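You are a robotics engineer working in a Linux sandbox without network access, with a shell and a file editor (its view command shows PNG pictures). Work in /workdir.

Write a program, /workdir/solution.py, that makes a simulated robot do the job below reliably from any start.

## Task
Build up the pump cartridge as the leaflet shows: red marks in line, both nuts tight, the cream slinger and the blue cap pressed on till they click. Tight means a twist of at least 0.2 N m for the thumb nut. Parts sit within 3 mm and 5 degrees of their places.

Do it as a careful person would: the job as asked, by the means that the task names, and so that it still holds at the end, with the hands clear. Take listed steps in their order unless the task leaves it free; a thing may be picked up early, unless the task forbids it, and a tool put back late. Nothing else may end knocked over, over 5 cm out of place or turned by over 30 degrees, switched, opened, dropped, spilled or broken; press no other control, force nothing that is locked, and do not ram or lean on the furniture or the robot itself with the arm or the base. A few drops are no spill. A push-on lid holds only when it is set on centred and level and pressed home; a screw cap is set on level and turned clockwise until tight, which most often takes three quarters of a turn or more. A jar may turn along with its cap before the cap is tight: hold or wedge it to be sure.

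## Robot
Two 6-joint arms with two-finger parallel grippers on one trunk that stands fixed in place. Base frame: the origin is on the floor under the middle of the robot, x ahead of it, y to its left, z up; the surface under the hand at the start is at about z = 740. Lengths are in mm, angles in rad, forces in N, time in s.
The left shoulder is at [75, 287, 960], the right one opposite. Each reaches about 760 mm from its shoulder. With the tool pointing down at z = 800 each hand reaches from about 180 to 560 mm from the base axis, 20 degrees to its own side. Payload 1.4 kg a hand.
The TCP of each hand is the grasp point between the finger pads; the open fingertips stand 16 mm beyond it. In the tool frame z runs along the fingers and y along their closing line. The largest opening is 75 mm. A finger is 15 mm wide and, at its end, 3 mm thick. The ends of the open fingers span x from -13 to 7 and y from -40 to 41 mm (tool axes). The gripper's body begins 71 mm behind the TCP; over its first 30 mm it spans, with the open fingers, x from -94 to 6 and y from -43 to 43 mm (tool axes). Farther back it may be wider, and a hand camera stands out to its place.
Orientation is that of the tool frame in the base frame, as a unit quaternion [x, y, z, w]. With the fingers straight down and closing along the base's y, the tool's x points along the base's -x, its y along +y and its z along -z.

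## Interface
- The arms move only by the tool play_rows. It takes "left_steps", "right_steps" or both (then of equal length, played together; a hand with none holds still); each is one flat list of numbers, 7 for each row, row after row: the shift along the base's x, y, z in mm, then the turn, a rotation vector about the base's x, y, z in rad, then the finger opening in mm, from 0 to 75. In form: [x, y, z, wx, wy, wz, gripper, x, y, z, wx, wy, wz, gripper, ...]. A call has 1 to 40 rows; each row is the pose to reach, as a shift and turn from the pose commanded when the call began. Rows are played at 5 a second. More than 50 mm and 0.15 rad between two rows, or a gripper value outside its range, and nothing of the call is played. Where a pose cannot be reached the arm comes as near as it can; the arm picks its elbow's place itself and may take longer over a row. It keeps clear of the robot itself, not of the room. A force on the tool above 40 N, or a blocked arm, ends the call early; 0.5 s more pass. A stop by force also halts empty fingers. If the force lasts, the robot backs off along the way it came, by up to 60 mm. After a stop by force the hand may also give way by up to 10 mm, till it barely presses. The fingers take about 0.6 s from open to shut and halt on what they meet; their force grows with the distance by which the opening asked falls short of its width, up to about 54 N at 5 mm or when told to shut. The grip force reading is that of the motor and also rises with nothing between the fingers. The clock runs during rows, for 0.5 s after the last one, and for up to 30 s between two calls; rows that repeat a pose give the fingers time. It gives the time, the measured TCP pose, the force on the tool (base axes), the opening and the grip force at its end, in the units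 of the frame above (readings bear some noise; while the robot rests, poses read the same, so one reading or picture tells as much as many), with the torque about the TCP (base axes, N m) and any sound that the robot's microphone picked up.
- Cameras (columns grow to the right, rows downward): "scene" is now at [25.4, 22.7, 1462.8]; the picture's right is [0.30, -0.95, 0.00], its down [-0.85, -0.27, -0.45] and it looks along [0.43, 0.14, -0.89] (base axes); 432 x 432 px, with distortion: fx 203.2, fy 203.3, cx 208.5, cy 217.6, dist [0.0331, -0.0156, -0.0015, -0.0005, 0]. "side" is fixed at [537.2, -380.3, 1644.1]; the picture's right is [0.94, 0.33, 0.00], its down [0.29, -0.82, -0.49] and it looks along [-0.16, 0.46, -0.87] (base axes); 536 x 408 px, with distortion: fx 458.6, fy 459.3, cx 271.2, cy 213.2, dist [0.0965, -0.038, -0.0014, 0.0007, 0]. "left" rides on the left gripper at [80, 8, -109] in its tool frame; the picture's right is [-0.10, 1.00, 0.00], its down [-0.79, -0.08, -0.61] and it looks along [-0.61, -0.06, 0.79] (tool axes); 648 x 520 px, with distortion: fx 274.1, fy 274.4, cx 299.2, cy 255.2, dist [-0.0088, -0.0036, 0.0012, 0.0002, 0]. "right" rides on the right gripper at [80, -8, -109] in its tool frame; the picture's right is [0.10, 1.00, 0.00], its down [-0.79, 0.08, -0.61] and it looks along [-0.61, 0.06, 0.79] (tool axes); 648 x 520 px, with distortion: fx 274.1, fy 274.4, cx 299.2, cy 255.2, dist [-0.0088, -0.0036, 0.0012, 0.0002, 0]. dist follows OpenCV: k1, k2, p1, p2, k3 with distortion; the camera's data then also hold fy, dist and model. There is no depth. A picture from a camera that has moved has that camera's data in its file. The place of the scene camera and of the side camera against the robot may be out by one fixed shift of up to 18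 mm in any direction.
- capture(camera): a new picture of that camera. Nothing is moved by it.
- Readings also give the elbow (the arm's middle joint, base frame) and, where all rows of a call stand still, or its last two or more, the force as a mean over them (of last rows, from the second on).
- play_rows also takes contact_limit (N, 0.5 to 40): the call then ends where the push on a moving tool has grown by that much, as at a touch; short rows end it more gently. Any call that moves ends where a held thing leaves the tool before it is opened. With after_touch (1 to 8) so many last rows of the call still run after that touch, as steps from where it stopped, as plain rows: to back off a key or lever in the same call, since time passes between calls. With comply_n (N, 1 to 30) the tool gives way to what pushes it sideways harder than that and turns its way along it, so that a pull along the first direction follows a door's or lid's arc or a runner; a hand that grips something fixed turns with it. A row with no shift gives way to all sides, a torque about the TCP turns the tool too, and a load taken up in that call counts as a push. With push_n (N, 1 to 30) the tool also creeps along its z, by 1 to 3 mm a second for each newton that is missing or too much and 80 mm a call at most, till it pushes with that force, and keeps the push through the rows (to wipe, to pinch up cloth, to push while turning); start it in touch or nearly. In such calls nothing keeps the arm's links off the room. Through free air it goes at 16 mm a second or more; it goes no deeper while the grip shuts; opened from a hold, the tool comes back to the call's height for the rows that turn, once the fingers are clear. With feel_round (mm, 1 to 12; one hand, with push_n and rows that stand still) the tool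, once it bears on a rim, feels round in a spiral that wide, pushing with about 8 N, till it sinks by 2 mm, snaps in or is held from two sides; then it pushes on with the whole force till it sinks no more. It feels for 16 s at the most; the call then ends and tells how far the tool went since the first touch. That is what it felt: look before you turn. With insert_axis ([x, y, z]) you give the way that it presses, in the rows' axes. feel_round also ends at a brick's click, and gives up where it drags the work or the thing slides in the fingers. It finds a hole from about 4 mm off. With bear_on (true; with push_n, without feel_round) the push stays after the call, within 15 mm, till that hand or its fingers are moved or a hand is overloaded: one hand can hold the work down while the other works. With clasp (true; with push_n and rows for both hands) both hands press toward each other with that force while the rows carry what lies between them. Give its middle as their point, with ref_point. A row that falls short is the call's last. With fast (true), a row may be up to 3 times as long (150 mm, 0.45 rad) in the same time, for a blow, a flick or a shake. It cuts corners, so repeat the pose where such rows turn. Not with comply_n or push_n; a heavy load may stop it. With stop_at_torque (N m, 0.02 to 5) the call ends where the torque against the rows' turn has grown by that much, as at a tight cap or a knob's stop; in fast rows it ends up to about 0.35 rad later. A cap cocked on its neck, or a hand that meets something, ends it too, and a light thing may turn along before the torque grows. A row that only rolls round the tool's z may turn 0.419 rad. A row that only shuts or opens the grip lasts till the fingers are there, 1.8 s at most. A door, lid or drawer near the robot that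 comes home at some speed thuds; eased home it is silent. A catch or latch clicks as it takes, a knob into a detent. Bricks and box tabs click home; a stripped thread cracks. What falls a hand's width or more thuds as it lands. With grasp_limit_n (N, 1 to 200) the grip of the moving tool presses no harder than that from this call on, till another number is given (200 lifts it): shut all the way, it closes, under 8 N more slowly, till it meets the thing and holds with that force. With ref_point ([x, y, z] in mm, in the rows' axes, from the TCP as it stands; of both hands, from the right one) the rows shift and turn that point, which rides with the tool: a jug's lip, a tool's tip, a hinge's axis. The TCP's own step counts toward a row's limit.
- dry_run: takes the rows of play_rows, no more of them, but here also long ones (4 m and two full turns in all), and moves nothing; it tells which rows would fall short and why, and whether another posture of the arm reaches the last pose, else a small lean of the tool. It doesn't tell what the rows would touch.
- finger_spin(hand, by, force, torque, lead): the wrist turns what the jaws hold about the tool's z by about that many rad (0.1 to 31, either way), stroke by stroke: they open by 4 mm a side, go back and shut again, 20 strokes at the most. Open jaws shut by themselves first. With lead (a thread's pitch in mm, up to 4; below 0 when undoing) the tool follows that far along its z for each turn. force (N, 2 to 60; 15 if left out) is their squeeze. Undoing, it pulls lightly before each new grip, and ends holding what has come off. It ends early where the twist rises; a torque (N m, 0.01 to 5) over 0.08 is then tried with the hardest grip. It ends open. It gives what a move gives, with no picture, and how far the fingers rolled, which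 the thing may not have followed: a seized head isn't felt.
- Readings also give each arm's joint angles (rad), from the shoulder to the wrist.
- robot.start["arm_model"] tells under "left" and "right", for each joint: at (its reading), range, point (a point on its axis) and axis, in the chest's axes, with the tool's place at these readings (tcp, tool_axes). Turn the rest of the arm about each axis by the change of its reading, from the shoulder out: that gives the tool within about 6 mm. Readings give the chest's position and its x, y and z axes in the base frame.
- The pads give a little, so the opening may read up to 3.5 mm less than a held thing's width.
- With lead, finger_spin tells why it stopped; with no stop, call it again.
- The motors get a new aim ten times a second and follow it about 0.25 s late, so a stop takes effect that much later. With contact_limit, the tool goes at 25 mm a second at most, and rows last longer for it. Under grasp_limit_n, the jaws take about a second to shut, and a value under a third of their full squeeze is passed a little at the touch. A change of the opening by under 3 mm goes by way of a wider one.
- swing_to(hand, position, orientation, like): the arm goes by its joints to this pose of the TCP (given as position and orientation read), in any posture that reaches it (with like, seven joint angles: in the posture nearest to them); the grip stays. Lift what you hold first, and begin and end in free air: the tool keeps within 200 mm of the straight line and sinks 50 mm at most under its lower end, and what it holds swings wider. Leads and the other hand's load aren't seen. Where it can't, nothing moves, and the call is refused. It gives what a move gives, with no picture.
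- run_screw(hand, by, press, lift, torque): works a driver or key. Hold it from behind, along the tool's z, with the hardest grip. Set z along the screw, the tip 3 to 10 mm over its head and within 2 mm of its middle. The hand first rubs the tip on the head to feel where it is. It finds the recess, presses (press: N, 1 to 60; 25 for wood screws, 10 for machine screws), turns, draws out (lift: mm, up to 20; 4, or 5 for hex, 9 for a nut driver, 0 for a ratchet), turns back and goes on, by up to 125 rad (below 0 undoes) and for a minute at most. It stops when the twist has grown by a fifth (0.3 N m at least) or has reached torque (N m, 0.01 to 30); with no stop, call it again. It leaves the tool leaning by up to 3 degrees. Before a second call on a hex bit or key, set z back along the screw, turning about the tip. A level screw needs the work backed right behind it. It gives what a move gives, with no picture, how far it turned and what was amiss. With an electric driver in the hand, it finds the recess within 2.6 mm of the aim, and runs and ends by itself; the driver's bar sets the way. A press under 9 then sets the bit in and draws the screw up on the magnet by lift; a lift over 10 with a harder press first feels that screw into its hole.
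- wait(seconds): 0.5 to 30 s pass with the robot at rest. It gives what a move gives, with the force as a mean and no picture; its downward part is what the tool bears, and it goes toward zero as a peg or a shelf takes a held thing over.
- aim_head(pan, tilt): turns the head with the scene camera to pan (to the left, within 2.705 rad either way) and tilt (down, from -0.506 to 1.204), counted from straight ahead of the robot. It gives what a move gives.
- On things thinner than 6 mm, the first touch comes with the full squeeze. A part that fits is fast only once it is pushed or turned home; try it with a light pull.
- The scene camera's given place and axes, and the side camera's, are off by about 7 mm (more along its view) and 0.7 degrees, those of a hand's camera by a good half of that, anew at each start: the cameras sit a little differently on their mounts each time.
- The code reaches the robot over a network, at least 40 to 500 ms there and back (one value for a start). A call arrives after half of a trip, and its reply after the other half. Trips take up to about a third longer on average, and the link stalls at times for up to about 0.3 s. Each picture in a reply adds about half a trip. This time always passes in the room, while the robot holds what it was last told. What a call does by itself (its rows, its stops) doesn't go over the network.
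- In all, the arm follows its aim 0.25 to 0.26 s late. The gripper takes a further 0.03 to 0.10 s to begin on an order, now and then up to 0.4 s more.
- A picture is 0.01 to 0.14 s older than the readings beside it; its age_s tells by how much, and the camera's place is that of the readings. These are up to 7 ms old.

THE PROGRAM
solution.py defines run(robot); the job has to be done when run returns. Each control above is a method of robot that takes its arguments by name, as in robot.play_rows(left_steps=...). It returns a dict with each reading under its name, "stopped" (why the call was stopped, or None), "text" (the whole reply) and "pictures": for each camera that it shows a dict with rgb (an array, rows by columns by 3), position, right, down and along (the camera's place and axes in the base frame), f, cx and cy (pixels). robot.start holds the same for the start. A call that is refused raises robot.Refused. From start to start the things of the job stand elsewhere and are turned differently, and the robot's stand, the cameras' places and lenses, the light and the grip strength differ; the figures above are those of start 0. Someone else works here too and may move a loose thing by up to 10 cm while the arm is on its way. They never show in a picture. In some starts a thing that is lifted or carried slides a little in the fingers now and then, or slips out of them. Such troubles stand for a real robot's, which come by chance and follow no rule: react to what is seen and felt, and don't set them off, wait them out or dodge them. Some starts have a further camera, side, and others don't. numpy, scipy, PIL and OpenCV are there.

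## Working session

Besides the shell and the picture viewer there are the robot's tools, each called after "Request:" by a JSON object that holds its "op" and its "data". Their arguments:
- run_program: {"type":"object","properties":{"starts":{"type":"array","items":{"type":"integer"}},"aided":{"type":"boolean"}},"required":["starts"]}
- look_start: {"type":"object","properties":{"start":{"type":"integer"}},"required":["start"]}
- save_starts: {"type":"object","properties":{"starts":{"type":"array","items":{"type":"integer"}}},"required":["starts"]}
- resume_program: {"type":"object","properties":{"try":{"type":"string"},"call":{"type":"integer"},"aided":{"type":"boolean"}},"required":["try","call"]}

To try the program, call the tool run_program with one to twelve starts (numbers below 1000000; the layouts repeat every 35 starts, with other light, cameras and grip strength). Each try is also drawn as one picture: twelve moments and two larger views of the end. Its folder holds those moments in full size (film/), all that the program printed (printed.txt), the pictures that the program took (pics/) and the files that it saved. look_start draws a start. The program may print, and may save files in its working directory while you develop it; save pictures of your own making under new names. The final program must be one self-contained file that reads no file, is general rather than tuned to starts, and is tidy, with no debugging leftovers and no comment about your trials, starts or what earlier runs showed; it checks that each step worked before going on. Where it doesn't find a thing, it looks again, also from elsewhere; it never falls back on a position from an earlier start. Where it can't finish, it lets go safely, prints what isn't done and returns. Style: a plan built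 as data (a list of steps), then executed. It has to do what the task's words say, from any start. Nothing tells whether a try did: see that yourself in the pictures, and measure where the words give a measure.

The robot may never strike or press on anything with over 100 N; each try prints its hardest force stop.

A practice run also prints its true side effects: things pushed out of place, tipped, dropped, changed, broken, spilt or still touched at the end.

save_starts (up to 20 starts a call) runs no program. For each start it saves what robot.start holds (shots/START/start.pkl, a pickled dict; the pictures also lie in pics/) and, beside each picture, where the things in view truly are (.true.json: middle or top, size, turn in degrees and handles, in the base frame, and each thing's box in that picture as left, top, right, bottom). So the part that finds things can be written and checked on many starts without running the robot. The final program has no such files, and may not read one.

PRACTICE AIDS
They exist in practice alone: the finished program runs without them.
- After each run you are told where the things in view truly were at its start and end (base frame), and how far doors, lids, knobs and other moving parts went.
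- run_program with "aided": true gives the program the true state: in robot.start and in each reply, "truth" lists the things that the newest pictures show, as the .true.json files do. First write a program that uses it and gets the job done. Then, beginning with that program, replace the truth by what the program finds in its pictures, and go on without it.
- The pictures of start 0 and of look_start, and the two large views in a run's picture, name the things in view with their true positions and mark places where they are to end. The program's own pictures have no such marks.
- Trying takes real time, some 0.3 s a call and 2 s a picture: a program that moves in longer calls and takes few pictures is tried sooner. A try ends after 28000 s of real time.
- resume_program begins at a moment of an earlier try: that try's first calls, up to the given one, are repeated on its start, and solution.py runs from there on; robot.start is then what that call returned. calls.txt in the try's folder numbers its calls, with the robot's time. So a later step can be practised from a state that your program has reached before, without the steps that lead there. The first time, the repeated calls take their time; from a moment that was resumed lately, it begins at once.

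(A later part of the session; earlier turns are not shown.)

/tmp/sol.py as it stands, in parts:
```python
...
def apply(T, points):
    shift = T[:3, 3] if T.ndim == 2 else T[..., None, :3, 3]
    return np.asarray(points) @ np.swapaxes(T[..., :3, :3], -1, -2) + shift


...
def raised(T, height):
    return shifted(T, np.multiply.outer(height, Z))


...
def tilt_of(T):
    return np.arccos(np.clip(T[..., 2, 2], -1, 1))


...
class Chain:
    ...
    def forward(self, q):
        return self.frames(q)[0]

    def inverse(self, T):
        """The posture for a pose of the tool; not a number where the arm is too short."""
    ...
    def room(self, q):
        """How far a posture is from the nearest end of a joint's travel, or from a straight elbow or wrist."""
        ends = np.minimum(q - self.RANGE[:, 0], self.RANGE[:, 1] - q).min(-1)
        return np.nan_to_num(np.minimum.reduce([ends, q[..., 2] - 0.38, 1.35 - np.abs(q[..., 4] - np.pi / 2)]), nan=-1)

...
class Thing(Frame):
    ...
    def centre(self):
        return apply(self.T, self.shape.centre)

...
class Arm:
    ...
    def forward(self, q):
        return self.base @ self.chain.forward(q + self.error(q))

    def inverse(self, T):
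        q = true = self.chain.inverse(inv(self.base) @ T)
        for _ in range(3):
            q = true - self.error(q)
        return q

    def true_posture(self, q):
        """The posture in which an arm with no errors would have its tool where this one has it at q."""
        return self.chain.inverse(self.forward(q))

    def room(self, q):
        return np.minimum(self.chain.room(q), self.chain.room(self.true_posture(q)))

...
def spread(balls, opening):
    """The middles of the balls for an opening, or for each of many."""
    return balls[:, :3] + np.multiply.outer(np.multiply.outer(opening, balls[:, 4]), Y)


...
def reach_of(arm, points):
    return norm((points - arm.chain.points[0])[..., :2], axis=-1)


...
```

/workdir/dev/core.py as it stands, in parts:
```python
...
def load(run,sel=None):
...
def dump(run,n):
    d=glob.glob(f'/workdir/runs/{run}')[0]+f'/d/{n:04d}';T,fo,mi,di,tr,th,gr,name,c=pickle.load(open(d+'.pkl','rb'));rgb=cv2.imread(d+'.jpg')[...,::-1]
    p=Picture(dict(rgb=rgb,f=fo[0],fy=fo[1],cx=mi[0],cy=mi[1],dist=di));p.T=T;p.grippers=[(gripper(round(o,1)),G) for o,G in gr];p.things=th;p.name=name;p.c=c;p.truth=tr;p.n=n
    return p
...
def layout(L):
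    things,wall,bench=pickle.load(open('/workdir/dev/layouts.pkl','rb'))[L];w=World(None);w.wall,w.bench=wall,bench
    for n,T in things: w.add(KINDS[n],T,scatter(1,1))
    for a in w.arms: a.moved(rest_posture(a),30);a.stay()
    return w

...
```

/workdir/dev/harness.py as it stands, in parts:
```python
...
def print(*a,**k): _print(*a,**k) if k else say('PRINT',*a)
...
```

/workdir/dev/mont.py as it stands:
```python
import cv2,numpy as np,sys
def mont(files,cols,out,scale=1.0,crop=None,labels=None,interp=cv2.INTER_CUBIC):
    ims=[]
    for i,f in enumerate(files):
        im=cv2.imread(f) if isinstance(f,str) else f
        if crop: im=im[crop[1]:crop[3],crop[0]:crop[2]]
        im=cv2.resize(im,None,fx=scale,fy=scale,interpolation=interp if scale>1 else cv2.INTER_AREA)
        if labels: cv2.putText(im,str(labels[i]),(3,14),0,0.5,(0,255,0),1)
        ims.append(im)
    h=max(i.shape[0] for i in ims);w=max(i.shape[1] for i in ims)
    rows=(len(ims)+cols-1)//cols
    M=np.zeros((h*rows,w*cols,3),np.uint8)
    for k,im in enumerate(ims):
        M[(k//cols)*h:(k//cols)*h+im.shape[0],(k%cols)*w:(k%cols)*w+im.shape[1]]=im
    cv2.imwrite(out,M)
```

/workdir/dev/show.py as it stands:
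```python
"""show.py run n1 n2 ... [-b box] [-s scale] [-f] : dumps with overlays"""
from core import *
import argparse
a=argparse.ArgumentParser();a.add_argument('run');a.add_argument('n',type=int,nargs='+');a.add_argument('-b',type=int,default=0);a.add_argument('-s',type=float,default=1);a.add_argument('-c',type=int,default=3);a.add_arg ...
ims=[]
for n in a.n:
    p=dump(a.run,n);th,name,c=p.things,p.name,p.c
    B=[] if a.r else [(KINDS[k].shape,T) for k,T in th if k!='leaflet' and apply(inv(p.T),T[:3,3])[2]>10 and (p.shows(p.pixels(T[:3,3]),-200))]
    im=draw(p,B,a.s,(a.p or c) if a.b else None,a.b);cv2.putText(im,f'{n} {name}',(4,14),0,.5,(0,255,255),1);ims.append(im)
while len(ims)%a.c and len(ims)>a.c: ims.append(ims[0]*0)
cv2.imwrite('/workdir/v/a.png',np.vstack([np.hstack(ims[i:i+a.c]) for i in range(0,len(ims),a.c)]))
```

```bash
cd /workdir/dev; W=150 ./lg 033_start189 51 135 | grep -v 'back_off\|tray q\|settle' | cut -c1-150 | head -60;  W=150 ./lg 033_start189 385 410 | grep -v 'tray q' | cut -c1-150
```

```text
 51 close_looks [345 -172 749] 13.0 [47, 49, 51] 
 51 identify [347.5 -172.5 749] short vane 0.44 tilt 0 proof 0 [1.9s]
 51 identify [717.5 -87.5 749] short vane 0.45 tilt 0 proof 0 [1.8s]
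 51 found 24
 51 ==== checkpoint survey real 401s cpu 58s
 51 plan_slide [-250 -10 0] ['bearing bush'] [4.0s]
 53 see l stand q=0.61 n=2149 d=179 [-0.6 1.1 1.1 0.3 0.4 0]
 53 see l bearing bush q=0.49 n=276 d=188 [0.4 -0.1 0.1 0 0 -0.1]
 55 see l stand q=0.61 n=2145 d=161 [-0.3 -0.2 0.3 0 0.1 0]
 55 see l bearing bush q=0.49 n=312 d=165 [0.1 0 0 0 0 -0.4]
 57 close_on 22.2 of 24.0 
 64 set_down [353 538 766] 
 64 plan_slide [-250 -10 0] [] [3.8s]
 66 see l stand q=0.60 n=1618 d=209 [0.1 1.5 -1.7 0 0.1 0]
 66 see l stand q=0.60 n=1617 d=209 [0 0 0 0 0 0]
 68 see l stand q=0.56 n=1712 d=186 [0.4 0.7 0.9 0.1 0 0]
 68 see l stand q=0.54 n=1715 d=186 [0.1 0 0.1 0 0 0]
 70 close_on 5.1 of 6.0 
 74 slide_stand [568 72 795] [1.3s]
 76 see l stand q=0.67 n=1021 d=275 [-4.2 -4.6 -1.6 -0.2 -0.2 1.2]
 78 see l stand q=0.65 n=1479 d=274 [-1.2 -0.2 -1.1 0 0.1 0.4]
 78 close_looks [568 72 740] 240 [76, 78] 
 78 identify [570 77.5 753] stand 0.65 tilt 0 proof 0 
 78 see l stand q=0.65 n=1480 d=273 [0.6 -0.5 -0.3 0 0 -0.1]
 78 seek_stand [571 76 795] -178 true [([573.0, 75.0, 794.0], -179.0, 0)] [2.2s]
 78 plan_slide [-200 -10 0] [] [3.8s]
 80 see l stand q=0.65 n=1600 d=187 [-0.4 4.1 -1.1 0.2 0 -0.4]
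 80 see l stand q=0.63 n=1602 d=186 [0 0 0.1 0 0 0]
 82 see l stand q=0.63 n=1698 d=175 [-0.8 -0.4 -0.5 0 0 0]
 82 see l stand q=0.65 n=1702 d=175 [0 0 0 0 0 0]
 85 close_on TROUBLE the fingers, 21.0 mm apart, missed the stand
 85 slide_stand TROUBLE the fingers, 21.0 mm apart, missed the stand
 85 PRINT trying again: the fingers, 21.0 mm apart, missed the stand
 90 see l stand q=0.60 n=1718 d=256 [-0.4 -2 -0.1 -0.4 0 -0.1]
 92 see l stand q=0.64 n=1296 d=275 [1.7 0.8 0.5 0.3 -0.4 0.3]
 92 close_looks [572 74 739] 240 [90, 92] 
 92 identify [570 77.5 753] stand 0.64 tilt 1 proof 0 
 92 see l stand q=0.63 n=1298 d=275 [-0.6 0.8 -0.5 0.1 0 0]
 92 seek_stand [572 77 795] -179 true [([573.0, 75.0, 794.0], -179.0, 0)] [2.0s]
 92 plan_slide [-200 -10 0] [] [3.6s]
 94 see l stand q=0.68 n=1260 d=187 [2.9 4.5 -1.2 0.1 -0.1 -0.3]
 94 see l stand q=0.66 n=1266 d=186 [0 0 0 0 0 0]
 96 see l stand q=0.66 n=1235 d=188 [0.5 1.1 -1.2 0.1 -0.1 -0.1]
 96 see l stand q=0.64 n=1238 d=187 [0 0 -0.1 0 0 0]
 99 close_on TROUBLE the fingers, 22.9 mm apart, missed the stand
 99 slide_stand TROUBLE the fingers, 22.9 mm apart, missed the stand
 99 PRINT trying again: the fingers, 22.9 mm apart, missed the stand
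 103 see l stand q=0.62 n=1233 d=225 [-2.2 -0.2 1.4 0.4 0.2 0.2]
 105 see l stand q=0.68 n=1113 d=306 [0 -0.1 0.9 0.1 -0.2 0]
 105 close_looks [571 75 739] 240 [103, 105] 
 105 identify [570 75 753] stand 0.64 tilt 0 proof 0 
 105 see l stand q=0.67 n=1119 d=305 [0.8 0.7 -0.2 0 0 0.3]
 105 seek_stand [571 76 795] -178 true [([573.0, 75.0, 794.0], -179.0, 0)] [2.2s]
 105 plan_slide [-200 -10 0] [] [3.6s]
 107 see l stand q=0.62 n=1549 d=127 [-1.6 -1.8 0.4 -0.1 -0.1 -0.2]
 107 see l stand q=0.62 n=1549 d=128 [0 0 0 0 0 0]
 109 see l stand q=0.59 n=1897 d=113 [-0.3 -0.3 0.5 -0.1 0.2 0.1]
 109 see l stand q=0.60 n=1899 d=113 [0 0 0 0 0 0]
 112 close_on TROUBLE the fingers, 22.4 mm apart, missed the stand
 112 slide_stand TROUBLE the fingers, 22.4 mm apart, missed the stand
 386 see r stand q=0.40 n=1480 d=239 [1.8 1.1 0.3 0.1 -0.2 0]
 386 see r thin stator ring q=0.61 n=861 d=226 [0 0.1 -0.4 0 0 0]
 386 see r short rotor q=0.67 n=445 d=218 [-0.4 -0.3 -0.2 0.2 -0.1 0.2]
 386 see r short vane q=0.60 n=45 d=214 [-1.1 -0.4 0.6 0.1 0.3 0.7]
 386 see l stand q=0.50 n=681 d=180 [-0.8 0.8 0.7 -0.1 0.1 -0.1]
 386 see l thin stator ring q=0.50 n=730 d=170 [0.2 -0.2 -0.1 0 0 0]
 386 see l short rotor q=0.61 n=214 d=164 [-0.2 0.1 0.2 0.1 0.1 -0.2]
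 386 see l short vane q=0.19 n=51 d=146 [0 0.1 0 -0.1 -0.2 0.6]
 386 line_up [1.3s]
 388 tap 15.5 aim [0 0] [3.2 -1.6 29] [3.3 -2.1 29] F [-6.9 4.8 13.8] 
 390 tap 15.5 aim [0 0] [2.8 -1.5 28.9] [2.9 -2.1 28.7] F [-8.3 5.7 13.8] 
 392 tap 15.5 aim [0 0] [1.7 -1.9 27.9] [1.9 -2.1 27.9] F [-7.6 5.8 12.1] 
 394 tap 15.5 aim [0 0] [1.2 -1.4 27.5] [-0.2 -0.2 9.6] F [0.5 0.3 0.4] 
 394 lower [-0.2 -0.2 9.6] lean 38 left 
 398 see l stand q=0.53 n=675 d=196 [0.3 -0.7 0.3 -0.2 0 0]
 398 see l thin stator ring q=0.55 n=741 d=184 [0.3 -0.3 0.4 0.1 0 0]
 398 see l short rotor q=0.55 n=322 d=178 [-0.3 0.3 0.1 0 0.1 -0.1]
 399 see r stand q=0.44 n=1394 d=238 [-0.4 -0.2 0.6 -0.1 0 -0.1]
 399 see r thin stator ring q=0.69 n=879 d=225 [0.1 0.1 -0.1 0 0 0.1]
 399 see r short rotor q=0.66 n=442 d=217 [0.1 0 -0.1 0 0 0.1]
 399 inspect [0.46 2.27] [398, 399] [([14.9, -0.6], 66.0, 0, 0)] 
 399 ==== checkpoint 10 short vane real 1423s cpu 153s
 399 choose_grip short vane at [717 -87 740] cost inf 
 399 improvised short vane 3.6 open 34 lean 50 at [-3 -1 13] across [0.9 -0.3 0] [2.4s]
 401 see r short vane q=0.50 n=100 d=186 [0.3 1 0 0 0 -7.8]
 403 see r short vane q=0.53 n=96 d=163 [-0.5 -0.1 0.6 -0.1 0 -0.7]
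 406 close_on 2.8 of 0.0 
 406 PRINT trying again: the right arm cannot go straight there
 407 Hand.back_off 
 407 Hand.back_off TROUBLE the right arm cannot go straight there
 407 PRINT trying again: the right arm cannot go straight there
 408 Hand.back_off 
 408 Hand.back_off TROUBLE the right arm cannot go straight there
 408 PRINT trying again: the right arm cannot go straight there
 409 Hand.back_off 
 409 Hand.back_off TROUBLE the right arm cannot go straight there
 409 GAVE UP short vane Trouble('the right arm cannot go straight there')
 410 Hand.back_off 
 410 Hand.back_off 
```

```bash
cd /workdir/dev; cat > /tmp/a.py <<'E'
import sys;sys.path.insert(0,'/workdir/dev')
from core import *
import core
d='/workdir/runs/033_start189/';f,n=pickle.load(open(sorted(glob.glob(d+'ck_04*'))[0],'rb'));print(n)
a=f.world.right
for c in pickle.load(open(d+'calls.pkl','rb')):
    if 400<=c[0]<=412:
        print(c[0],c[3],c[6],a.room(c[3]),a.room(c[6]),a.true_posture(c[6]),a.room(a.inverse(raised(a.forward(c[6]),np.array([0,10,20,30.])))))
E
python /tmp/a.py; W=170 ./lg 033_start176 340 425 | grep -v 'back_off\|tray q\|settle\|stand q' | cut -c1-170
```

```text
411
400 [0.3  1.16 1.   0.13 1.56 0.03] [0.3  1.16 0.99 0.13 1.56 0.03] 0.6184347594732122 0.6148844357492477 [ 0.31  1.14  1.04  0.1   1.57 -0.01] [0.61 0.61 0.6  0.59]
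402 [0.33 1.33 0.73 0.24 1.69 0.14] [0.33 1.33 0.73 0.24 1.69 0.14] 0.3464699146684517 0.3457275514565049 [0.34 1.3  0.79 0.2  1.7  0.1 ] [0.35 0.34 0.34 0.33]
404 [0.33 1.51 0.41 0.37 1.7  0.14] [0.33 1.52 0.39 0.39 1.7  0.14] 0.034822061087955714 0.010801226916568485 [0.34 1.44 0.54 0.3  1.7  0.1 ] [ 0.01  0.02  0.01 -1.  ]
405 [0.33 1.52 0.36 0.41 1.7  0.14] [0.33 1.52 0.39 0.39 1.7  0.14] -0.01530378582097397 0.010801226916568485 [0.34 1.44 0.54 0.3  1.7  0.1 ] [ 0.01  0.02  0.01 -1.  ]
406 [0.33 1.5  0.41 0.38 1.7  0.14] [0.33 1.52 0.39 0.39 1.7  0.14] 0.026736923230891052 0.010801226916568485 [0.34 1.44 0.54 0.3  1.7  0.1 ] [ 0.01  0.02  0.01 -1.  ]
407 [0.33 1.51 0.37 0.4  1.7  0.14] [0.33 1.5  0.41 0.38 1.7  0.14] -0.007896313337144745 0.026736923230891052 [0.34 1.43 0.55 0.3  1.7  0.1 ] [0.03 0.03 0.02 0.01]
408 [0.33 1.52 0.33 0.43 1.7  0.14] [0.33 1.51 0.37 0.4  1.7  0.14] -0.05452809333364661 -0.007896313337144745 [0.34 1.43 0.53 0.31 1.7  0.1 ] [-1. -1. -1. -1.]
409 [0.33 1.53 0.3  0.45 1.7  0.14] [0.33 1.52 0.33 0.43 1.7  0.14] -0.08332178800195084 -0.05452809333364661 [0.34 1.43 0.52 0.33 1.7  0.1 ] [-1. -1. -1. -1.]
410 [0.33 1.52 0.27 0.46 1.7  0.14] [0.33 1.53 0.3  0.45 1.7  0.14] -0.10609938282165532 -0.08332178800195084 [0.34 1.42 0.51 0.34 1.7  0.1 ] [-1. -1. -1. -1.]
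411 [0.06 0.07 1.87 1.23 1.57 0.05] [0.05 0.05 1.85 1.24 1.57 0.05] 0.3073323812769604 0.2981486845629333 [0.06 0.03 1.87 1.23 1.57 0.02] [0.3  0.26 0.22 0.18]
412 [0.03 0.69 1.63 0.96 2.44 1.74] [0.03 0.69 1.64 0.94 2.44 1.74] 0.31422817399858105 0.3175559476338419 [0.03 0.67 1.66 0.92 2.43 1.71] [0.32 0.32 0.32 0.32]
 340 see r thin stator ring q=0.66 n=549 d=292 [0.2 0 0.2 0 -0.1 0]
 340 see r tall rotor q=0.00 n=0 d=303 [0 0 0 0 0 0]
 340 inspect [0.66 -0.29] [339, 340] [([-0.0, 0.0], 66.0, 0, 0)] 
 340 ==== checkpoint 9 short rotor real 1254s cpu 151s
 340 choose_grip short vane at [597 -6 740] cost 22.70 right w=13.0 lean=37 
 340 choose_grip short vane at [425 347 755] cost 22.00 left w=4.0 lean=0 
 342 see l short vane q=0.68 n=102 d=188 [0.1 -0.8 0 0 0 0.3]
 344 see l short vane q=0.73 n=116 d=165 [-0.1 0 0 0 0 -0.4]
 346 close_on 2.8 of 4.0 
 347 choose_grip short vane at [388 344 755] cost 22.00 left w=4.0 lean=0 
 347 choose_grip short vane at [388 344 755] cost 22.00 left w=4.0 lean=0 
 347 choose_grip short vane at [388 344 755] cost 22.00 left w=4.0 lean=0 
 347 choose_grip short vane at [388 344 755] cost 22.00 left w=4.0 lean=0 
 347 choose_grip short vane at [472 373 755] cost 22.00 left w=4.0 lean=0 
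 347 choose_grip short vane at [472 373 755] cost 22.00 left w=4.0 lean=0 
 347 choose_grip short vane at [472 373 755] cost 22.00 left w=4.0 lean=0 
 347 choose_grip short vane at [472 373 755] cost 22.00 left w=4.0 lean=0 
 347 choose_grip short vane at [465 220 740] cost 22.00 left w=4.0 lean=0 
 347 choose_grip short vane at [465 220 740] cost 22.00 left w=4.0 lean=0 
 347 choose_grip short vane at [465 220 740] cost 22.03 left w=4.0 lean=0 
 347 choose_grip short vane at [465 220 740] cost 22.00 left w=4.0 lean=0 
 347 choose_grip short vane at [406 468 755] cost 22.00 left w=4.0 lean=0 
 347 choose_grip short vane at [406 468 755] cost 22.00 left w=4.0 lean=0 
 347 choose_grip short vane at [406 468 755] cost 22.00 left w=4.0 lean=0 
 347 choose_grip short vane at [406 468 755] cost 22.00 left w=4.0 lean=0 
 353 set_down [388 344 781] 
 353 choose_grip short vane at [597 -6 740] cost 22.70 right w=13.0 lean=37 
 353 choose_grip short vane at [390 343 755] cost 22.00 left w=4.0 lean=0 
 355 see l short vane q=0.56 n=102 d=187 [0.1 -0.3 0 0 0 0.3]
 357 see l short vane q=0.75 n=116 d=164 [-0.1 0.2 -0.1 0 0 -0.3]
 359 close_on 2.7 of 4.0 
 360 choose_grip short vane at [380 227 740] cost 22.00 left w=4.0 lean=0 
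 360 choose_grip short vane at [380 227 740] cost 22.00 left w=4.0 lean=0 
 360 choose_grip short vane at [380 227 740] cost 22.00 left w=4.0 lean=0 
 360 choose_grip short vane at [380 227 740] cost 22.00 left w=4.0 lean=0 
 360 choose_grip short vane at [424 121 740] cost 22.00 left w=4.0 lean=0 
 360 choose_grip short vane at [424 121 740] cost 22.00 left w=4.0 lean=0 
 360 choose_grip short vane at [424 121 740] cost 22.00 left w=4.0 lean=0 
 360 choose_grip short vane at [424 121 740] cost 22.00 left w=4.0 lean=0 
 360 choose_grip short vane at [342 142 740] cost 22.00 left w=4.0 lean=0 
 360 choose_grip short vane at [342 142 740] cost 22.00 left w=4.0 lean=0 
 360 choose_grip short vane at [342 142 740] cost 22.00 left w=4.0 lean=0 
 360 choose_grip short vane at [342 142 740] cost 22.00 left w=4.0 lean=0 
 360 choose_grip short vane at [439 328 755] cost 22.00 left w=4.0 lean=0 
 360 choose_grip short vane at [439 328 755] cost 22.00 left w=4.0 lean=0 
 360 choose_grip short vane at [439 328 755] cost 22.00 left w=4.0 lean=0 
 360 choose_grip short vane at [439 328 755] cost 22.00 left w=4.0 lean=0 
 366 set_down [381 226 766] 
 366 choose_grip short vane at [597 -6 740] cost 22.70 right w=13.0 lean=37 
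 366 choose_grip short vane at [382 227 740] cost 22.00 left w=4.0 lean=0 
 368 see l short vane q=0.49 n=101 d=188 [-0.5 0 0 0 0 0.4]
 370 see l short vane q=0.57 n=116 d=164 [0.2 0 0 0 0 -0.3]
 372 close_on 2.9 of 4.0 
 373 choose_grip short vane at [457 384 755] cost 22.00 left w=4.0 lean=0 
 373 choose_grip short vane at [457 384 755] cost 22.00 left w=4.0 lean=0 
 373 choose_grip short vane at [457 384 755] cost 22.00 left w=4.0 lean=0 
 373 choose_grip short vane at [457 384 755] cost 22.00 left w=4.0 lean=0 
 373 choose_grip short vane at [335 150 740] cost 22.00 left w=4.0 lean=0 
 373 choose_grip short vane at [335 150 740] cost 22.00 left w=4.0 lean=0 
 373 choose_grip short vane at [335 150 740] cost 22.00 left w=4.0 lean=0 
 373 choose_grip short vane at [335 150 740] cost 22.00 left w=4.0 lean=0 
 373 choose_grip short vane at [407 329 755] cost 22.00 left w=4.0 lean=0 
 373 choose_grip short vane at [407 329 755] cost 22.00 left w=4.0 lean=0 
 373 choose_grip short vane at [407 329 755] cost 22.00 left w=4.0 lean=0 
 373 choose_grip short vane at [407 329 755] cost 22.00 left w=4.0 lean=0 
 373 choose_grip short vane at [440 478 755] cost 22.00 left w=4.0 lean=0 
 373 choose_grip short vane at [440 478 755] cost 22.00 left w=4.0 lean=0 
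 373 choose_grip short vane at [440 478 755] cost 22.00 left w=4.0 lean=0 
 373 choose_grip short vane at [440 478 755] cost 22.00 left w=4.0 lean=0 
 379 set_down [457 384 780] 
 379 choose_grip short vane at [597 -6 740] cost 22.70 right w=13.0 lean=37 
 379 choose_grip short vane at [458 384 755] cost 22.00 left w=4.0 lean=1 
 381 see l short vane q=0.61 n=102 d=188 [0.4 -0.1 0 0 0 0.8]
 383 see l short vane q=0.71 n=117 d=163 [-0.1 -0.1 0 0 0 -0.4]
 385 close_on 2.7 of 4.0 
 386 choose_grip short vane at [384 221 740] cost 22.00 left w=4.0 lean=0 
 386 choose_grip short vane at [384 221 740] cost 22.00 left w=4.0 lean=0 
 386 choose_grip short vane at [384 221 740] cost 22.00 left w=4.0 lean=0 
 386 choose_grip short vane at [384 221 740] cost 22.00 left w=4.0 lean=0 
 386 choose_grip short vane at [382 311 755] cost 22.00 left w=4.0 lean=0 
 386 choose_grip short vane at [382 311 755] cost 22.00 left w=4.0 lean=0 
 386 choose_grip short vane at [382 311 755] cost 22.00 left w=4.0 lean=0 
 386 choose_grip short vane at [382 311 755] cost 22.00 left w=4.0 lean=0 
 386 choose_grip short vane at [408 153 740] cost 22.00 left w=4.0 lean=0 
 386 choose_grip short vane at [408 153 740] cost 22.00 left w=4.0 lean=0 
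 386 choose_grip short vane at [408 153 740] cost 22.00 left w=4.0 lean=0 
 386 choose_grip short vane at [408 153 740] cost 22.00 left w=4.0 lean=0 
 386 choose_grip short vane at [427 425 755] cost 22.00 left w=4.0 lean=0 
 386 choose_grip short vane at [427 425 755] cost 22.00 left w=4.0 lean=0 
 386 choose_grip short vane at [427 425 755] cost 22.00 left w=4.0 lean=0 
 386 choose_grip short vane at [427 425 755] cost 22.00 left w=4.0 lean=0 
 392 set_down [385 222 766] 
 392 choose_grip short vane at [597 -6 740] cost 22.70 right w=13.0 lean=37 
 392 choose_grip short vane at [386 222 740] cost 22.00 left w=4.0 lean=0 
 394 see l short vane q=0.38 n=101 d=188 [-0.4 0.6 -0.1 0 0 -1.2]
 396 see l short vane q=0.69 n=116 d=165 [-0.3 -0.1 -0.1 0 0 0.3]
 398 close_on 3.0 of 4.0 
 399 choose_grip short vane at [413 161 740] cost 22.00 left w=4.0 lean=0 
 399 choose_grip short vane at [413 161 740] cost 22.00 left w=4.0 lean=0 
 399 choose_grip short vane at [413 161 740] cost 22.00 left w=4.0 lean=0 
 399 choose_grip short vane at [413 161 740] cost 22.00 left w=4.0 lean=0 
 399 choose_grip short vane at [389 455 755] cost 22.00 left w=4.0 lean=0 
 399 choose_grip short vane at [389 455 755] cost 22.00 left w=4.0 lean=0 
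 399 choose_grip short vane at [389 455 755] cost 22.00 left w=4.0 lean=0 
 399 choose_grip short vane at [389 455 755] cost 22.00 left w=4.0 lean=0 
 399 choose_grip short vane at [351 506 755] cost 22.00 left w=4.0 lean=0 
 399 choose_grip short vane at [351 506 755] cost 22.00 left w=4.0 lean=0 
 399 choose_grip short vane at [351 506 755] cost 22.00 left w=4.0 lean=0 
 399 choose_grip short vane at [351 506 755] cost 22.00 left w=4.0 lean=0 
 399 choose_grip short vane at [298 60 740] cost 22.00 left w=4.0 lean=0 
 399 choose_grip short vane at [298 60 740] cost 22.00 left w=4.0 lean=0 
 399 choose_grip short vane at [298 60 740] cost 22.00 left w=4.0 lean=0 
 399 choose_grip short vane at [298 60 740] cost 22.00 left w=4.0 lean=0 
 405 set_down [414 161 765] 
 405 choose_grip short vane at [597 -6 740] cost 22.70 right w=13.0 lean=37 
 405 choose_grip short vane at [415 159 740] cost 22.00 left w=4.0 lean=0 
 407 see l short vane q=0.46 n=101 d=189 [0.8 0.3 -0.1 0 0 0.5]
 409 see l short vane q=0.72 n=116 d=165 [0.2 0.1 -0.1 0 0 -0.3]
 411 close_on 2.6 of 4.0 
 412 choose_grip short vane at [464 413 755] cost 22.00 left w=4.0 lean=0 
 412 choose_grip short vane at [464 413 755] cost 22.00 left w=4.0 lean=0 
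 412 choose_grip short vane at [464 413 755] cost 22.00 left w=4.0 lean=0 
 412 choose_grip short vane at [464 413 755] cost 22.00 left w=4.0 lean=0 
 412 choose_grip short vane at [364 387 755] cost 22.00 left w=4.0 lean=0 
 412 choose_grip short vane at [364 387 755] cost 22.00 left w=4.0 lean=0 
 412 choose_grip short vane at [364 387 755] cost 22.00 left w=4.0 lean=0 
 412 choose_grip short vane at [364 387 755] cost 22.00 left w=4.0 lean=0 
 412 choose_grip short vane at [383 160 740] cost 22.00 left w=4.0 lean=0 
 412 choose_grip short vane at [383 160 740] cost 22.00 left w=4.0 lean=0 
 412 choose_grip short vane at [383 160 740] cost 22.00 left w=4.0 lean=0 
 412 choose_grip short vane at [383 160 740] cost 22.00 left w=4.0 lean=0 
 412 choose_grip short vane at [358 428 755] cost 22.00 left w=4.0 lean=0 
 412 choose_grip short vane at [358 428 755] cost 22.00 left w=4.0 lean=0 
 412 choose_grip short vane at [358 428 755] cost 22.00 left w=4.0 lean=0 
 412 choose_grip short vane at [358 428 755] cost 22.00 left w=4.0 lean=0 
 418 set_down [463 413 780] 
 418 PRINT trying again: no grip was found from which the short vane can be fitted
 420 choose_grip short vane at [597 -6 740] cost 22.70 right w=13.0 lean=37 
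 420 choose_grip short vane at [465 414 755] cost 22.00 left w=4.0 lean=0 
 422 see l short vane q=0.55 n=101 d=188 [0.2 0.6 0 0 0 0.6]
 424 see l short vane q=0.60 n=117 d=163 [0 0 0 0 0 -0.1]
```

```bash
cd /workdir/dev; cat > t62.py <<'E'
from core import *
for L in range(35):
    w=layout(L);out=[]
    for t in w.things:
        r=min(reach_of(a,t.centre) for a in w.arms)
        if r>672 and t.kind not in FIXTURES: out.append(f'{t.kind.name} {r:.0f} {t.centre.round()} t{tilt_of(t.T)/DEG:.0f}')
    if out: print(L,'; '.join(out))
E
python t62.py; W=170 ./lg 033_start181 780 835 | grep -v 'back_off\|tray q\|stand q' | cut -c1-170 | head -32
```

```text
3 short vane 689 [685. -11. 748.] t0
4 middle plate 723 [726. 581. 755.] t12
6 red valve 715 [ 755. -132.  750.] t0
7 red valve 674 [679. -35. 750.] t0
14 thumb nut 682 [ 722. -136.  749.] t0; blue cap 689 [ 741. -194.  752.] t0; short vane 689 [716. -90. 748.] t0
15 tall rotor 686 [566. 763. 766.] t0; thumb nut 703 [706.  23. 749.] t0; slinger 695 [706. -46. 746.] t0
16 thin stator ring 679 [625. 676. 757.] t10
23 short rotor 721 [713. 606. 762.] t0; thumb nut 687 [ 723. -123.  749.] t0; slinger 698 [702. -25. 746.] t0
31 middle plate 687 [659. 637. 745.] t0; blue cap 703 [702. -15. 752.] t0
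 782 see l end cover q=0.79 n=616 d=195 [-0.1 0.1 -0.1 0 0 0]
 783 see r end cover q=0.61 n=560 d=170 [0 -0.1 0.1 0 0 0]
 783 inspect [0.64 0.14] [782, 783] [([0.6, -21.1], 85.0, -138, 0)] 
 783 ==== checkpoint 19 blue cap real 3215s cpu 205s
 783 choose_grip red valve at [757 -137 740] cost inf 
 783 improvised red valve 2.0 open 22 lean 56 at [1 1 14] across [-0.6 0.7 -0.5] [2.1s]
 785 see r red valve q=0.65 n=174 d=181 [-1.3 0 0.4 0 -0.1 0]
 787 see r red valve q=0.60 n=196 d=156 [-0.2 -0.5 0.3 -0.1 -0.1 0.1]
 790 close_on TROUBLE the fingers, 0.3 mm apart, missed the red valve
 790 PRINT trying again: the fingers, 0.3 mm apart, missed the red valve
 793 find_nested red valve 0 
 799 close_looks [755 -138 755] 73.6 [795, 797, 799] 
 799 identify [790 -142.5 749] red valve 0.42 tilt 180 proof 0 
 805 close_looks [790 -142 749] 13.6 [801, 803, 805] 
 805 identify [790 -142.5 749] red valve 0.49 tilt 179 proof 0 
 805 seek red valve [(array([790., -142., 750]), 179)] true [([789.0, -137.0, 750.0], -1.0, 180)] [3.1s]
 805 choose_grip red valve at [790 -142 760] cost inf 
 805 improvised red valve 
 805 PRINT trying again: the red valve cannot be gripped where it lay
 806 find_nested red valve 0 
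 812 close_looks [790 -142 755] 73.6 [808, 810, 812] 
 812 identify [790 -140 749] red valve 0.49 tilt 179 proof 0 
 818 close_looks [790 -140 749] 13.6 [814, 816, 818] 
 818 identify [790 -140 749] red valve 0.44 tilt 179 proof 0 [1.5s]
 818 seek red valve [(array([791., -142., 750]), 179)] true [([789.0, -137.0, 750.0], -1.0, 180)] [4.2s]
 818 choose_grip red valve at [791 -142 760] cost inf 
 818 improvised red valve 
 818 PRINT trying again: the red valve cannot be gripped where it lay
 819 find_nested red valve 0 
 825 close_looks [791 -142 755] 73.6 [821, 823, 825] 
 825 identify [790 -140 749] red valve 0.47 tilt 179 proof 0 [1.2s]
 831 close_looks [790 -140 749] 13.6 [827, 829, 831] 
```

```bash
cd /workdir/dev; grep -E '^ (78[4-9]|790)' ../runs/033_start181/log.txt | grep settle; cat > /tmp/a.py <<'E'
import sys;sys.path.insert(0,'/workdir/dev')
from core import *
d='/workdir/runs/033_start181/';f,n=pickle.load(open(d+'ck_0783.pkl','rb'))
a=f.world.right;v=f.world.all(VALVE)[0];print(v.T[:3,3],[T[:3,3] for k,T in dump('033*181',787).things if k=='red valve'],[t['centre'] for t in dump('033*181',787).truth if 'valve' in t['name']])
for c in pickle.load(open(d+'calls.pkl','rb')):
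    if 784<=c[0]<=791:
        T,G=a.forward(c[3]),a.forward(c[6]);cor=apply(T,spread(HAND_CORNERS,22))[:,2]-740-HAND_CORNERS[:,3]
        print(c[0],c[3],c[6],apply(T,PAD).round(1),apply(G,PAD).round(1),c[4],cor.min().round(1),HAND_CORNERS[cor.argmin()])
E
python /tmp/a.py; python show.py '033*181' 785 787 -b 160 -s 3 -c 2
```

```text
 784    settle r [-0.89  0.34  1.  ] bias [ 0.4 -0.2  1.6  0.3 -2.1 -0.9]
 786    settle r [ 0.62 -0.55  1.89] bias [ 0.3 -0.   0.6 -0.4 -1.2 -1.3]
 788    settle r [ 0.19 -0.57 -0.98] bias [ 0.2  0.1  0.8  0.4 -0.4 -0.6]
[ 756.9  -137.38  740.01] [array([ 755.1 , -137.69,  740.01])] [[756.0, -132.0, 750.0]]
784 [ 0.2   1.18  1.09 -0.1   1.34 -0.67] [ 0.2   1.18  1.08 -0.09  1.35 -0.68] [ 722.4 -151.1  780.3] [ 723.3 -151.5  779.3] [0.5 0.6 0.3] 28.5 [ 7.    2.85 16.   -1.    0.5 ]
786 [ 0.21  1.32  0.85 -0.01  1.35 -0.67] [ 0.21  1.32  0.85 -0.01  1.35 -0.67] [ 743.2 -142.2  766.5] [ 742.6 -141.7  764.6] [ 1.5  0.2 -0.6] 14.2 [ 107.   21. -122.    1.    0.]
788 [ 0.22  1.46  0.62  0.08  1.36 -0.67] [ 0.22  1.46  0.62  0.09  1.35 -0.67] [ 756.2 -136.7  753.8] [ 756.  -136.1  754.7] [-0.7 -0.1 -0.3] 1.9 [ 7.    2.85 16.   -1.    0.5 ]
789 [ 0.22  1.46  0.62  0.08  1.36 -0.67] [ 0.22  1.46  0.62  0.09  1.35 -0.67] [ 756.1 -136.6  753.8] [ 756.  -136.1  754.7] [1.  0.1 0. ] 1.9 [ 7.    2.85 16.   -1.    0.5 ]
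790 [ 0.22  1.46  0.62  0.08  1.36 -0.67] [ 0.22  1.46  0.62  0.09  1.35 -0.67] [ 756.1 -136.5  753.9] [ 756.  -136.1  754.7] [ 0.5 -0.1 -1.7] 2.0 [ 7.    2.85 16.   -1.    0.5 ]
791 [ 0.22  1.38  0.64  0.15  1.36 -0.67] [ 0.22  1.37  0.65  0.15  1.36 -0.67] [ 755.  -136.3  786.5] [ 756.2 -136.5  793.9] [-8.7 -1.6  1.2] 34.7 [ 7.    2.85 16.   -1.    0.5 ]
```

View /workdir/v/a.png

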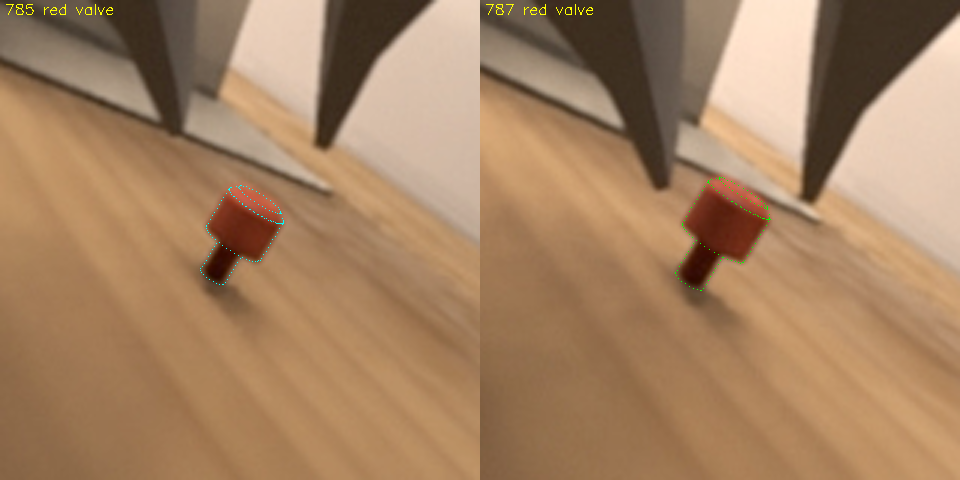

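```bash
cd /workdir/dev; grep -h '^ 227 !!' ../runs/033_start177/log.txt | cut -c1-250; W=130 ./lg 033_start177 325 362 'vane|settle|finger|close|pass' | cut -c1-130;  W=130 ./lg 033_start188 296 338 'vane|finger|close|pass' | cut -c1-130
```

```text
 227 !! play_rows stopped in row 6 (left hand): the held thing left the tool; the commanded pose is now the measured one ['stopped in row 6 (left hand): the held thing left the tool; the commanded pose is now the measured one']
 329 ==== checkpoint 10 short vane real 1065s cpu 118s
 329 choose_grip short vane at [369 -264 740] cost 6.34 right w=4.0 lean=30 [2.0s]
 331 see r short vane q=0.56 n=109 d=189 [0.8 -0.3 0 0 0 -0.6]
 333 see r short vane q=0.55 n=122 d=164 [0.1 0.1 0 0 0 -0.1]
 335 close_on 2.6 of 4.0 
 338 see r short vane q=0.72 n=40 d=150 [-0.4 0.1 0.2 0.1 0.4 0]
 340 see l fingers q=0.68 n=179 d=225 [-0.1 -0.5 0.2 0 0 0.2]
 340 see l short vane q=0.47 n=68 d=193 [-0.9 0 0.7 -0.2 -1.2 0.1]
 342 see l fingers q=0.63 n=219 d=201 [-0.1 -0.1 0.2 0 0 0.1]
 342 see l short vane q=0.42 n=78 d=169 [-0.1 0 0.3 -0.3 -0.8 -0.1]
 345 close_on TROUBLE the fingers, 7.9 mm apart, missed the short vane
 345 pass_on TROUBLE the fingers, 7.9 mm apart, missed the short vane
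 345 PRINT trying again: the fingers, 7.9 mm apart, missed the short vane
 348 choose_grip short vane at [267 58 740] cost 2.34 left w=4.0 lean=0 
 348 choose_grip short vane at [267 58 740] cost 1.12 left w=4.0 lean=7 
 348 choose_grip short vane at [267 58 740] cost 1.12 left w=4.0 lean=7 
 348 choose_grip short vane at [267 58 740] cost 1.12 left w=4.0 lean=7 
 348 choose_grip short vane at [260 100 740] cost 1.12 left w=4.0 lean=7 
 348 choose_grip short vane at [260 100 740] cost 2.00 left w=4.0 lean=7 
 348 choose_grip short vane at [260 100 740] cost 2.48 left w=4.0 lean=0 
 348 choose_grip short vane at [260 100 740] cost 2.37 left w=4.0 lean=0 
 348 choose_grip short vane at [252 -13 740] cost 1.12 left w=4.0 lean=7 
 348 choose_grip short vane at [252 -13 740] cost 2.34 left w=4.0 lean=0 
 348 choose_grip short vane at [252 -13 740] cost 1.12 left w=4.0 lean=7 
 348 choose_grip short vane at [252 -13 740] cost 1.12 left w=4.0 lean=7 
 348 choose_grip short vane at [307 38 740] cost 1.12 left w=4.0 lean=7 
 348 choose_grip short vane at [307 38 740] cost 1.12 left w=4.0 lean=7 
 348 choose_grip short vane at [307 38 740] cost 1.12 left w=4.0 lean=7 
 348 choose_grip short vane at [307 38 740] cost 1.12 left w=4.0 lean=7 
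 354 choose_grip short vane at [268 60 741] cost 1.11 left w=4.0 lean=7 
 357 see l short vane q=0.54 n=101 d=195 [1.3 1 0 0 0 -0.1]
 359 see l short vane q=0.58 n=114 d=172 [0.1 0.2 -0.1 0 0 0]
 361 close_on 2.6 of 4.0 
 297 see r short vane q=0.75 n=106 d=187 [-1 1.2 0 0 0 1.7]
 299 see r short vane q=0.66 n=114 d=167 [-0.3 -0.2 0.1 0 0 0.4]
 302 close_on 2.7 of 4.0 
 305 see r short vane q=0.41 n=57 d=150 [0.1 0 0.7 0 0.6 0]
 307 see l fingers q=0.78 n=62 d=224 [0.4 -1.3 0.1 0 0 0.1]
 307 see l short vane q=0.67 n=72 d=193 [0.3 0.2 0.3 0.2 -0.9 0.7]
 309 see l fingers q=0.69 n=74 d=198 [0.1 0.1 0 0.1 0 0]
 309 see l short vane q=0.71 n=85 d=168 [-0.2 0.2 -0.3 0 1.9 -0.1]
 312 close_on TROUBLE the fingers, 8.5 mm apart, missed the short vane
 312 pass_on TROUBLE the fingers, 8.5 mm apart, missed the short vane
 312 PRINT trying again: the fingers, 8.5 mm apart, missed the short vane
 317 see r short vane q=0.50 n=57 d=150 [-0.2 -0.1 -0.2 -0.1 -0.1 0.2]
 319 see l fingers q=0.72 n=247 d=221 [0.1 -0.8 -0.4 0 0 0.1]
 319 see l short vane q=0.67 n=77 d=189 [-0.2 -0.1 0.4 -0.5 -2.8 0.1]
 321 see l fingers q=0.77 n=248 d=197 [-0.3 -0.3 -0.2 -0.1 0 0]
 321 see l short vane q=0.59 n=88 d=166 [0 0 0 -0.4 -0.8 0]
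 324 close_on TROUBLE the fingers, 8.2 mm apart, missed the short vane
 324 pass_on TROUBLE the fingers, 8.2 mm apart, missed the short vane
 324 PRINT trying again: the fingers, 8.2 mm apart, missed the short vane
 327 choose_grip short vane at [267 56 740] cost 5.85 right w=4.0 lean=8 [1.2s]
 327 choose_grip short vane at [267 56 740] cost 1.17 left w=4.0 lean=8 
 327 choose_grip short vane at [267 56 740] cost 2.53 left w=4.0 lean=0 
 327 choose_grip short vane at [267 56 740] cost 1.11 left w=4.0 lean=8 
 327 choose_grip short vane at [250 -59 740] cost 1.11 left w=4.0 lean=8 
 327 choose_grip short vane at [250 -59 740] cost 2.78 left w=4.0 lean=0 [1.2s]
 327 choose_grip short vane at [250 -59 740] cost 2.61 left w=4.0 lean=0 
 327 choose_grip short vane at [250 -59 740] cost 1.36 left w=4.0 lean=8 
 327 choose_grip short vane at [325 55 740] cost 1.11 left w=4.0 lean=8 
 327 choose_grip short vane at [325 55 740] cost 1.11 left w=4.0 lean=8 
 327 choose_grip short vane at [325 55 740] cost 1.11 left w=4.0 lean=8 
 327 choose_grip short vane at [325 55 740] cost 1.11 left w=4.0 lean=8 
 327 choose_grip short vane at [367 52 740] cost 1.11 left w=4.0 lean=8 
 327 choose_grip short vane at [367 52 740] cost 1.11 left w=4.0 lean=8 
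 327 choose_grip short vane at [367 52 740] cost 1.11 left w=4.0 lean=8 
 327 choose_grip short vane at [367 52 740] cost 1.11 left w=4.0 lean=8 
 333 find_nested short vane 1 
```

```bash
cd /workdir/dev; W=130 ./lg 033_start182 118 168 'pin|tap|close|pass|lower' | cut -c1-130;  W=130 ./lg 033_start186 630 676 'cap|tap|close|pass|lower' | cut -c1-130;  W=130 ./lg 033_start194 145 190 'ring|tap|close|pass|lower' | cut -c1-130
```

```text
 118 see r dowel pin q=0.42 n=92 d=191 [-3.6 2.3 1 -0.4 -1.2 -0.3]
 120 see r dowel pin q=0.28 n=104 d=172 [0 0 0 0 0 0]
 122 close_on 4.6 of 6.0 
 126 see r dowel pin q=0.49 n=39 d=157 [1.9 3.3 2.2 0.1 -0.2 0]
 130 see l dowel pin q=0.58 n=70 d=263 [0.9 2.9 -4.3 -1 0.6 0.1]
 130 see r dowel pin q=0.47 n=33 d=161 [0 0 0 -0.3 0.1 0]
 132 tap 12 aim [0 0] [-1.1 -0.4 12.4] [-0.2 -0.2 11.5] F [-1.4 -3.2 0.9] 
 134 tap 12 aim [0.3 0.3] [-0.7 -0.2 12.3] [0.4 -0.2 11.8] F [-1.2 -0.5 1.6] 
 136 tap 12 aim [0.3 0.6] [-0.7 0.5 12.5] [0.1 1.1 12.7] F [-2.1 -2.3 1.5] 
 138 tap 12 aim [0.6 0] [-0.3 0.4 12.6] [0.7 0.8 12.6] F [-0.5 -0.8 2.4] 
 140 tap 12 aim [0.6 -0.6] [-0.1 -0.2 12.9] [1 0.3 12.4] F [0.3 1 2.2] 
 142 tap 12 aim [0.9 -0.9] [0.1 -0.4 12.7] [0.9 0 12] F [-1.6 -0.8 2] 
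 144 tap 12 aim [0.6 -1.2] [-0.2 -1.7 12.7] [1.2 -1.2 12.6] F [-2.2 -2.1 1] 
 146 tap 12 aim [0.9 1.2] [-0.3 0.3 12.9] [0.7 0.8 12.7] F [-2.3 -1.6 1.2] 
 148 tap 12 aim [1.5 -0.3] [-0.1 0.1 12.7] [0.6 0.8 12.8] F [-0.3 1.5 3.7] 
 150 tap 12 aim [1.5 -0.6] [0 -0.6 12.5] [0.8 -0.2 12.6] F [-1.2 0.4 2.8] 
 150 lower TROUBLE the dowel pin does not go in
 150 PRINT trying again: the dowel pin does not go in
 153 choose_grip dowel pin at [350 -66 740] cost 0.00 left w=6.0 lean=0 [1.5s]
 153 choose_grip dowel pin at [365 -28 740] cost 0.00 left w=6.0 lean=0 [1.5s]
 153 choose_grip dowel pin at [350 -117 740] cost 0.06 left w=6.0 lean=0 [1.3s]
 153 choose_grip dowel pin at [403 -14 740] cost 0.00 left w=6.0 lean=0 [1.7s]
 160 choose_grip dowel pin at [351 -65 740] cost 0.00 left w=6.0 lean=0 [1.6s]
 160 choose_grip dowel pin at [498 -146 746] cost 0.46 right w=6.0 lean=7 [1.2s]
 163 see l dowel pin q=0.57 n=128 d=193 [1.6 0.9 -0.9 0.9 0.6 0]
 165 see l dowel pin q=0.59 n=148 d=168 [0 -0.1 0.1 -0.4 0.3 0.1]
 167 close_on 4.8 of 6.0 
 631 see l blue cap q=0.77 n=146 d=190 [0 0.9 0.1 0 0 0.4]
 633 see l blue cap q=0.74 n=162 d=166 [-0.5 0 0.2 0 0 -0.1]
 635 close_on 13.0 of 14.0 
 638 see l blue cap q=0.83 n=115 d=149 [0.7 -1.2 0 -1.5 -0.8 0]
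 642 see r blue cap q=0.72 n=56 d=154 [-0.8 1.6 -0.4 1.3 0.8 0]
 642 see l blue cap q=0.72 n=112 d=150 [0.1 -0.2 0.2 -0.6 -0.2 0]
 644 tap 9 aim [0 0] [-0.2 -0.2 7.6] [0.2 -0.4 7.4] F [-0.7 0.5 1.8] 
 646 tap 9 aim [0.3 0.3] [0.2 0.1 7.9] [0.3 -0.8 7.4] F [0.5 0.6 1.4] 
 648 tap 9 aim [-0.3 0.6] [-0.1 0.4 7.8] [-0.2 -0.2 7.2] F [-4.4 0.1 0.1] 
 650 tap 9 aim [0.9 0.6] [0.6 0.1 8.1] [0.3 -0.3 7.4] F [-2.8 -0.3 0] 
 652 tap 9 aim [-1.2 0.3] [-0.3 0.7 8.7] [-0.1 0.7 7.5] F [-1.3 -1.1 0.1] 
 654 tap 9 aim [-1.2 -0.6] [-1 -0.8 9.3] [0.4 0.3 7.5] F [-0.3 0.8 1.7] 
 656 tap 9 aim [1.5 0.6] [0.9 0.9 7.5] [0.9 0.5 7.2] F [2.2 0.3 0.6] 
 658 tap 9 aim [-1.5 0.6] [-1.6 0.1 9.8] [-0.2 0.2 7.5] F [-2.1 -0.4 0.7] 
 660 tap 9 aim [0.6 -1.5] [1.4 -1.1 9.8] [2.7 -1.9 9.5] F [-2 -0.1 1] 
 662 tap 9 aim [-0.3 -1.8] [0 -2.2 11.3] [1.7 -2.1 9.5] F [-1.4 1.3 1.6] 
 662 lower TROUBLE the blue cap does not go in
 662 PRINT trying again: the blue cap does not go in
 667 see l blue cap q=0.83 n=115 d=149 [0.4 -0.8 0 -0.7 -0.3 0]
 671 see r blue cap q=0.60 n=53 d=209 [-0.3 0.3 0.1 -1.1 -0.7 0.1]
 671 see l blue cap q=0.71 n=95 d=149 [0.1 -0.3 -0.3 0.3 0.2 0.1]
 673 tap 9 aim [0 0] [0.5 1.3 8.1] [0.4 1.5 3.7] F [1.8 -0.2 0.3] 
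 673 lower [0.4 1.5 3.7] lean 55 left 
 148 close_looks [361 60 775] 5.9 [146, 148] 
 148 choose_grip thick stator ring at [392 260 751] cost 0.07 left w=60.0 lean=13 
 150 see l thick stator ring q=0.56 n=969 d=182 [1.3 1.1 1.1 0.1 -0.2 0]
 152 see l thick stator ring q=0.56 n=1090 d=158 [-0.2 0.1 -0.2 -0.1 0.1 0]
 154 close_on 60.0 of 60.0 
 157 see l thick stator ring q=0.57 n=1091 d=143 [0.4 -0.1 0.4 -0.2 0.1 -0.1]
 161 see r thick stator ring q=0.66 n=626 d=270 [-1 -0.1 0.1 -0.2 0.1 -0.3]
 161 see l thick stator ring q=0.54 n=1090 d=143 [0.2 0 -0.1 0.1 -0.1 0.1]
 163 tap 74 aim [0 0] [-0.3 0.4 73.1] [-0.2 -0.1 67.6] F [0.1 0.2 -6] 
 165 tap 14 aim [-0.1 0] [-1 0 11.2] [-0.9 0 9.6] F [-1.8 1.3 -5.7] 
 168 lower TROUBLE the thick stator ring does not go home
 168 PRINT trying again: the thick stator ring does not go home
 173 see l thick stator ring q=0.54 n=1055 d=147 [-0.5 0.1 -4.2 0.4 2.3 0.2]
 177 see r thick stator ring q=0.70 n=766 d=244 [0.6 0.2 0 -0.2 0 0]
 177 see l thick stator ring q=0.52 n=1054 d=147 [0 0 -0.2 0 0 0.1]
 179 tap 74 aim [0 0] [-1 0.3 71.6] [-0.9 0.3 67.9] F [-0.1 0.2 -5.7] 
 181 tap 14 aim [-0.4 0.2] [-1.2 0.5 11.7] [-1.7 -0.2 8.4] F [-0.6 0.5 -6.7] 
 182 lower [-0.5 -0.5 0.7] lean 3 left 
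 186 see l thick stator ring q=0.59 n=771 d=225 [-0.5 -0.1 0.4 -0.1 0.3 0.3]
 187 see r thick stator ring q=0.64 n=650 d=291 [0.2 0 -0.1 0.1 -0.3 -0.1]
 187 ==== checkpoint 3 thick stator ring real 829s cpu 116s
```

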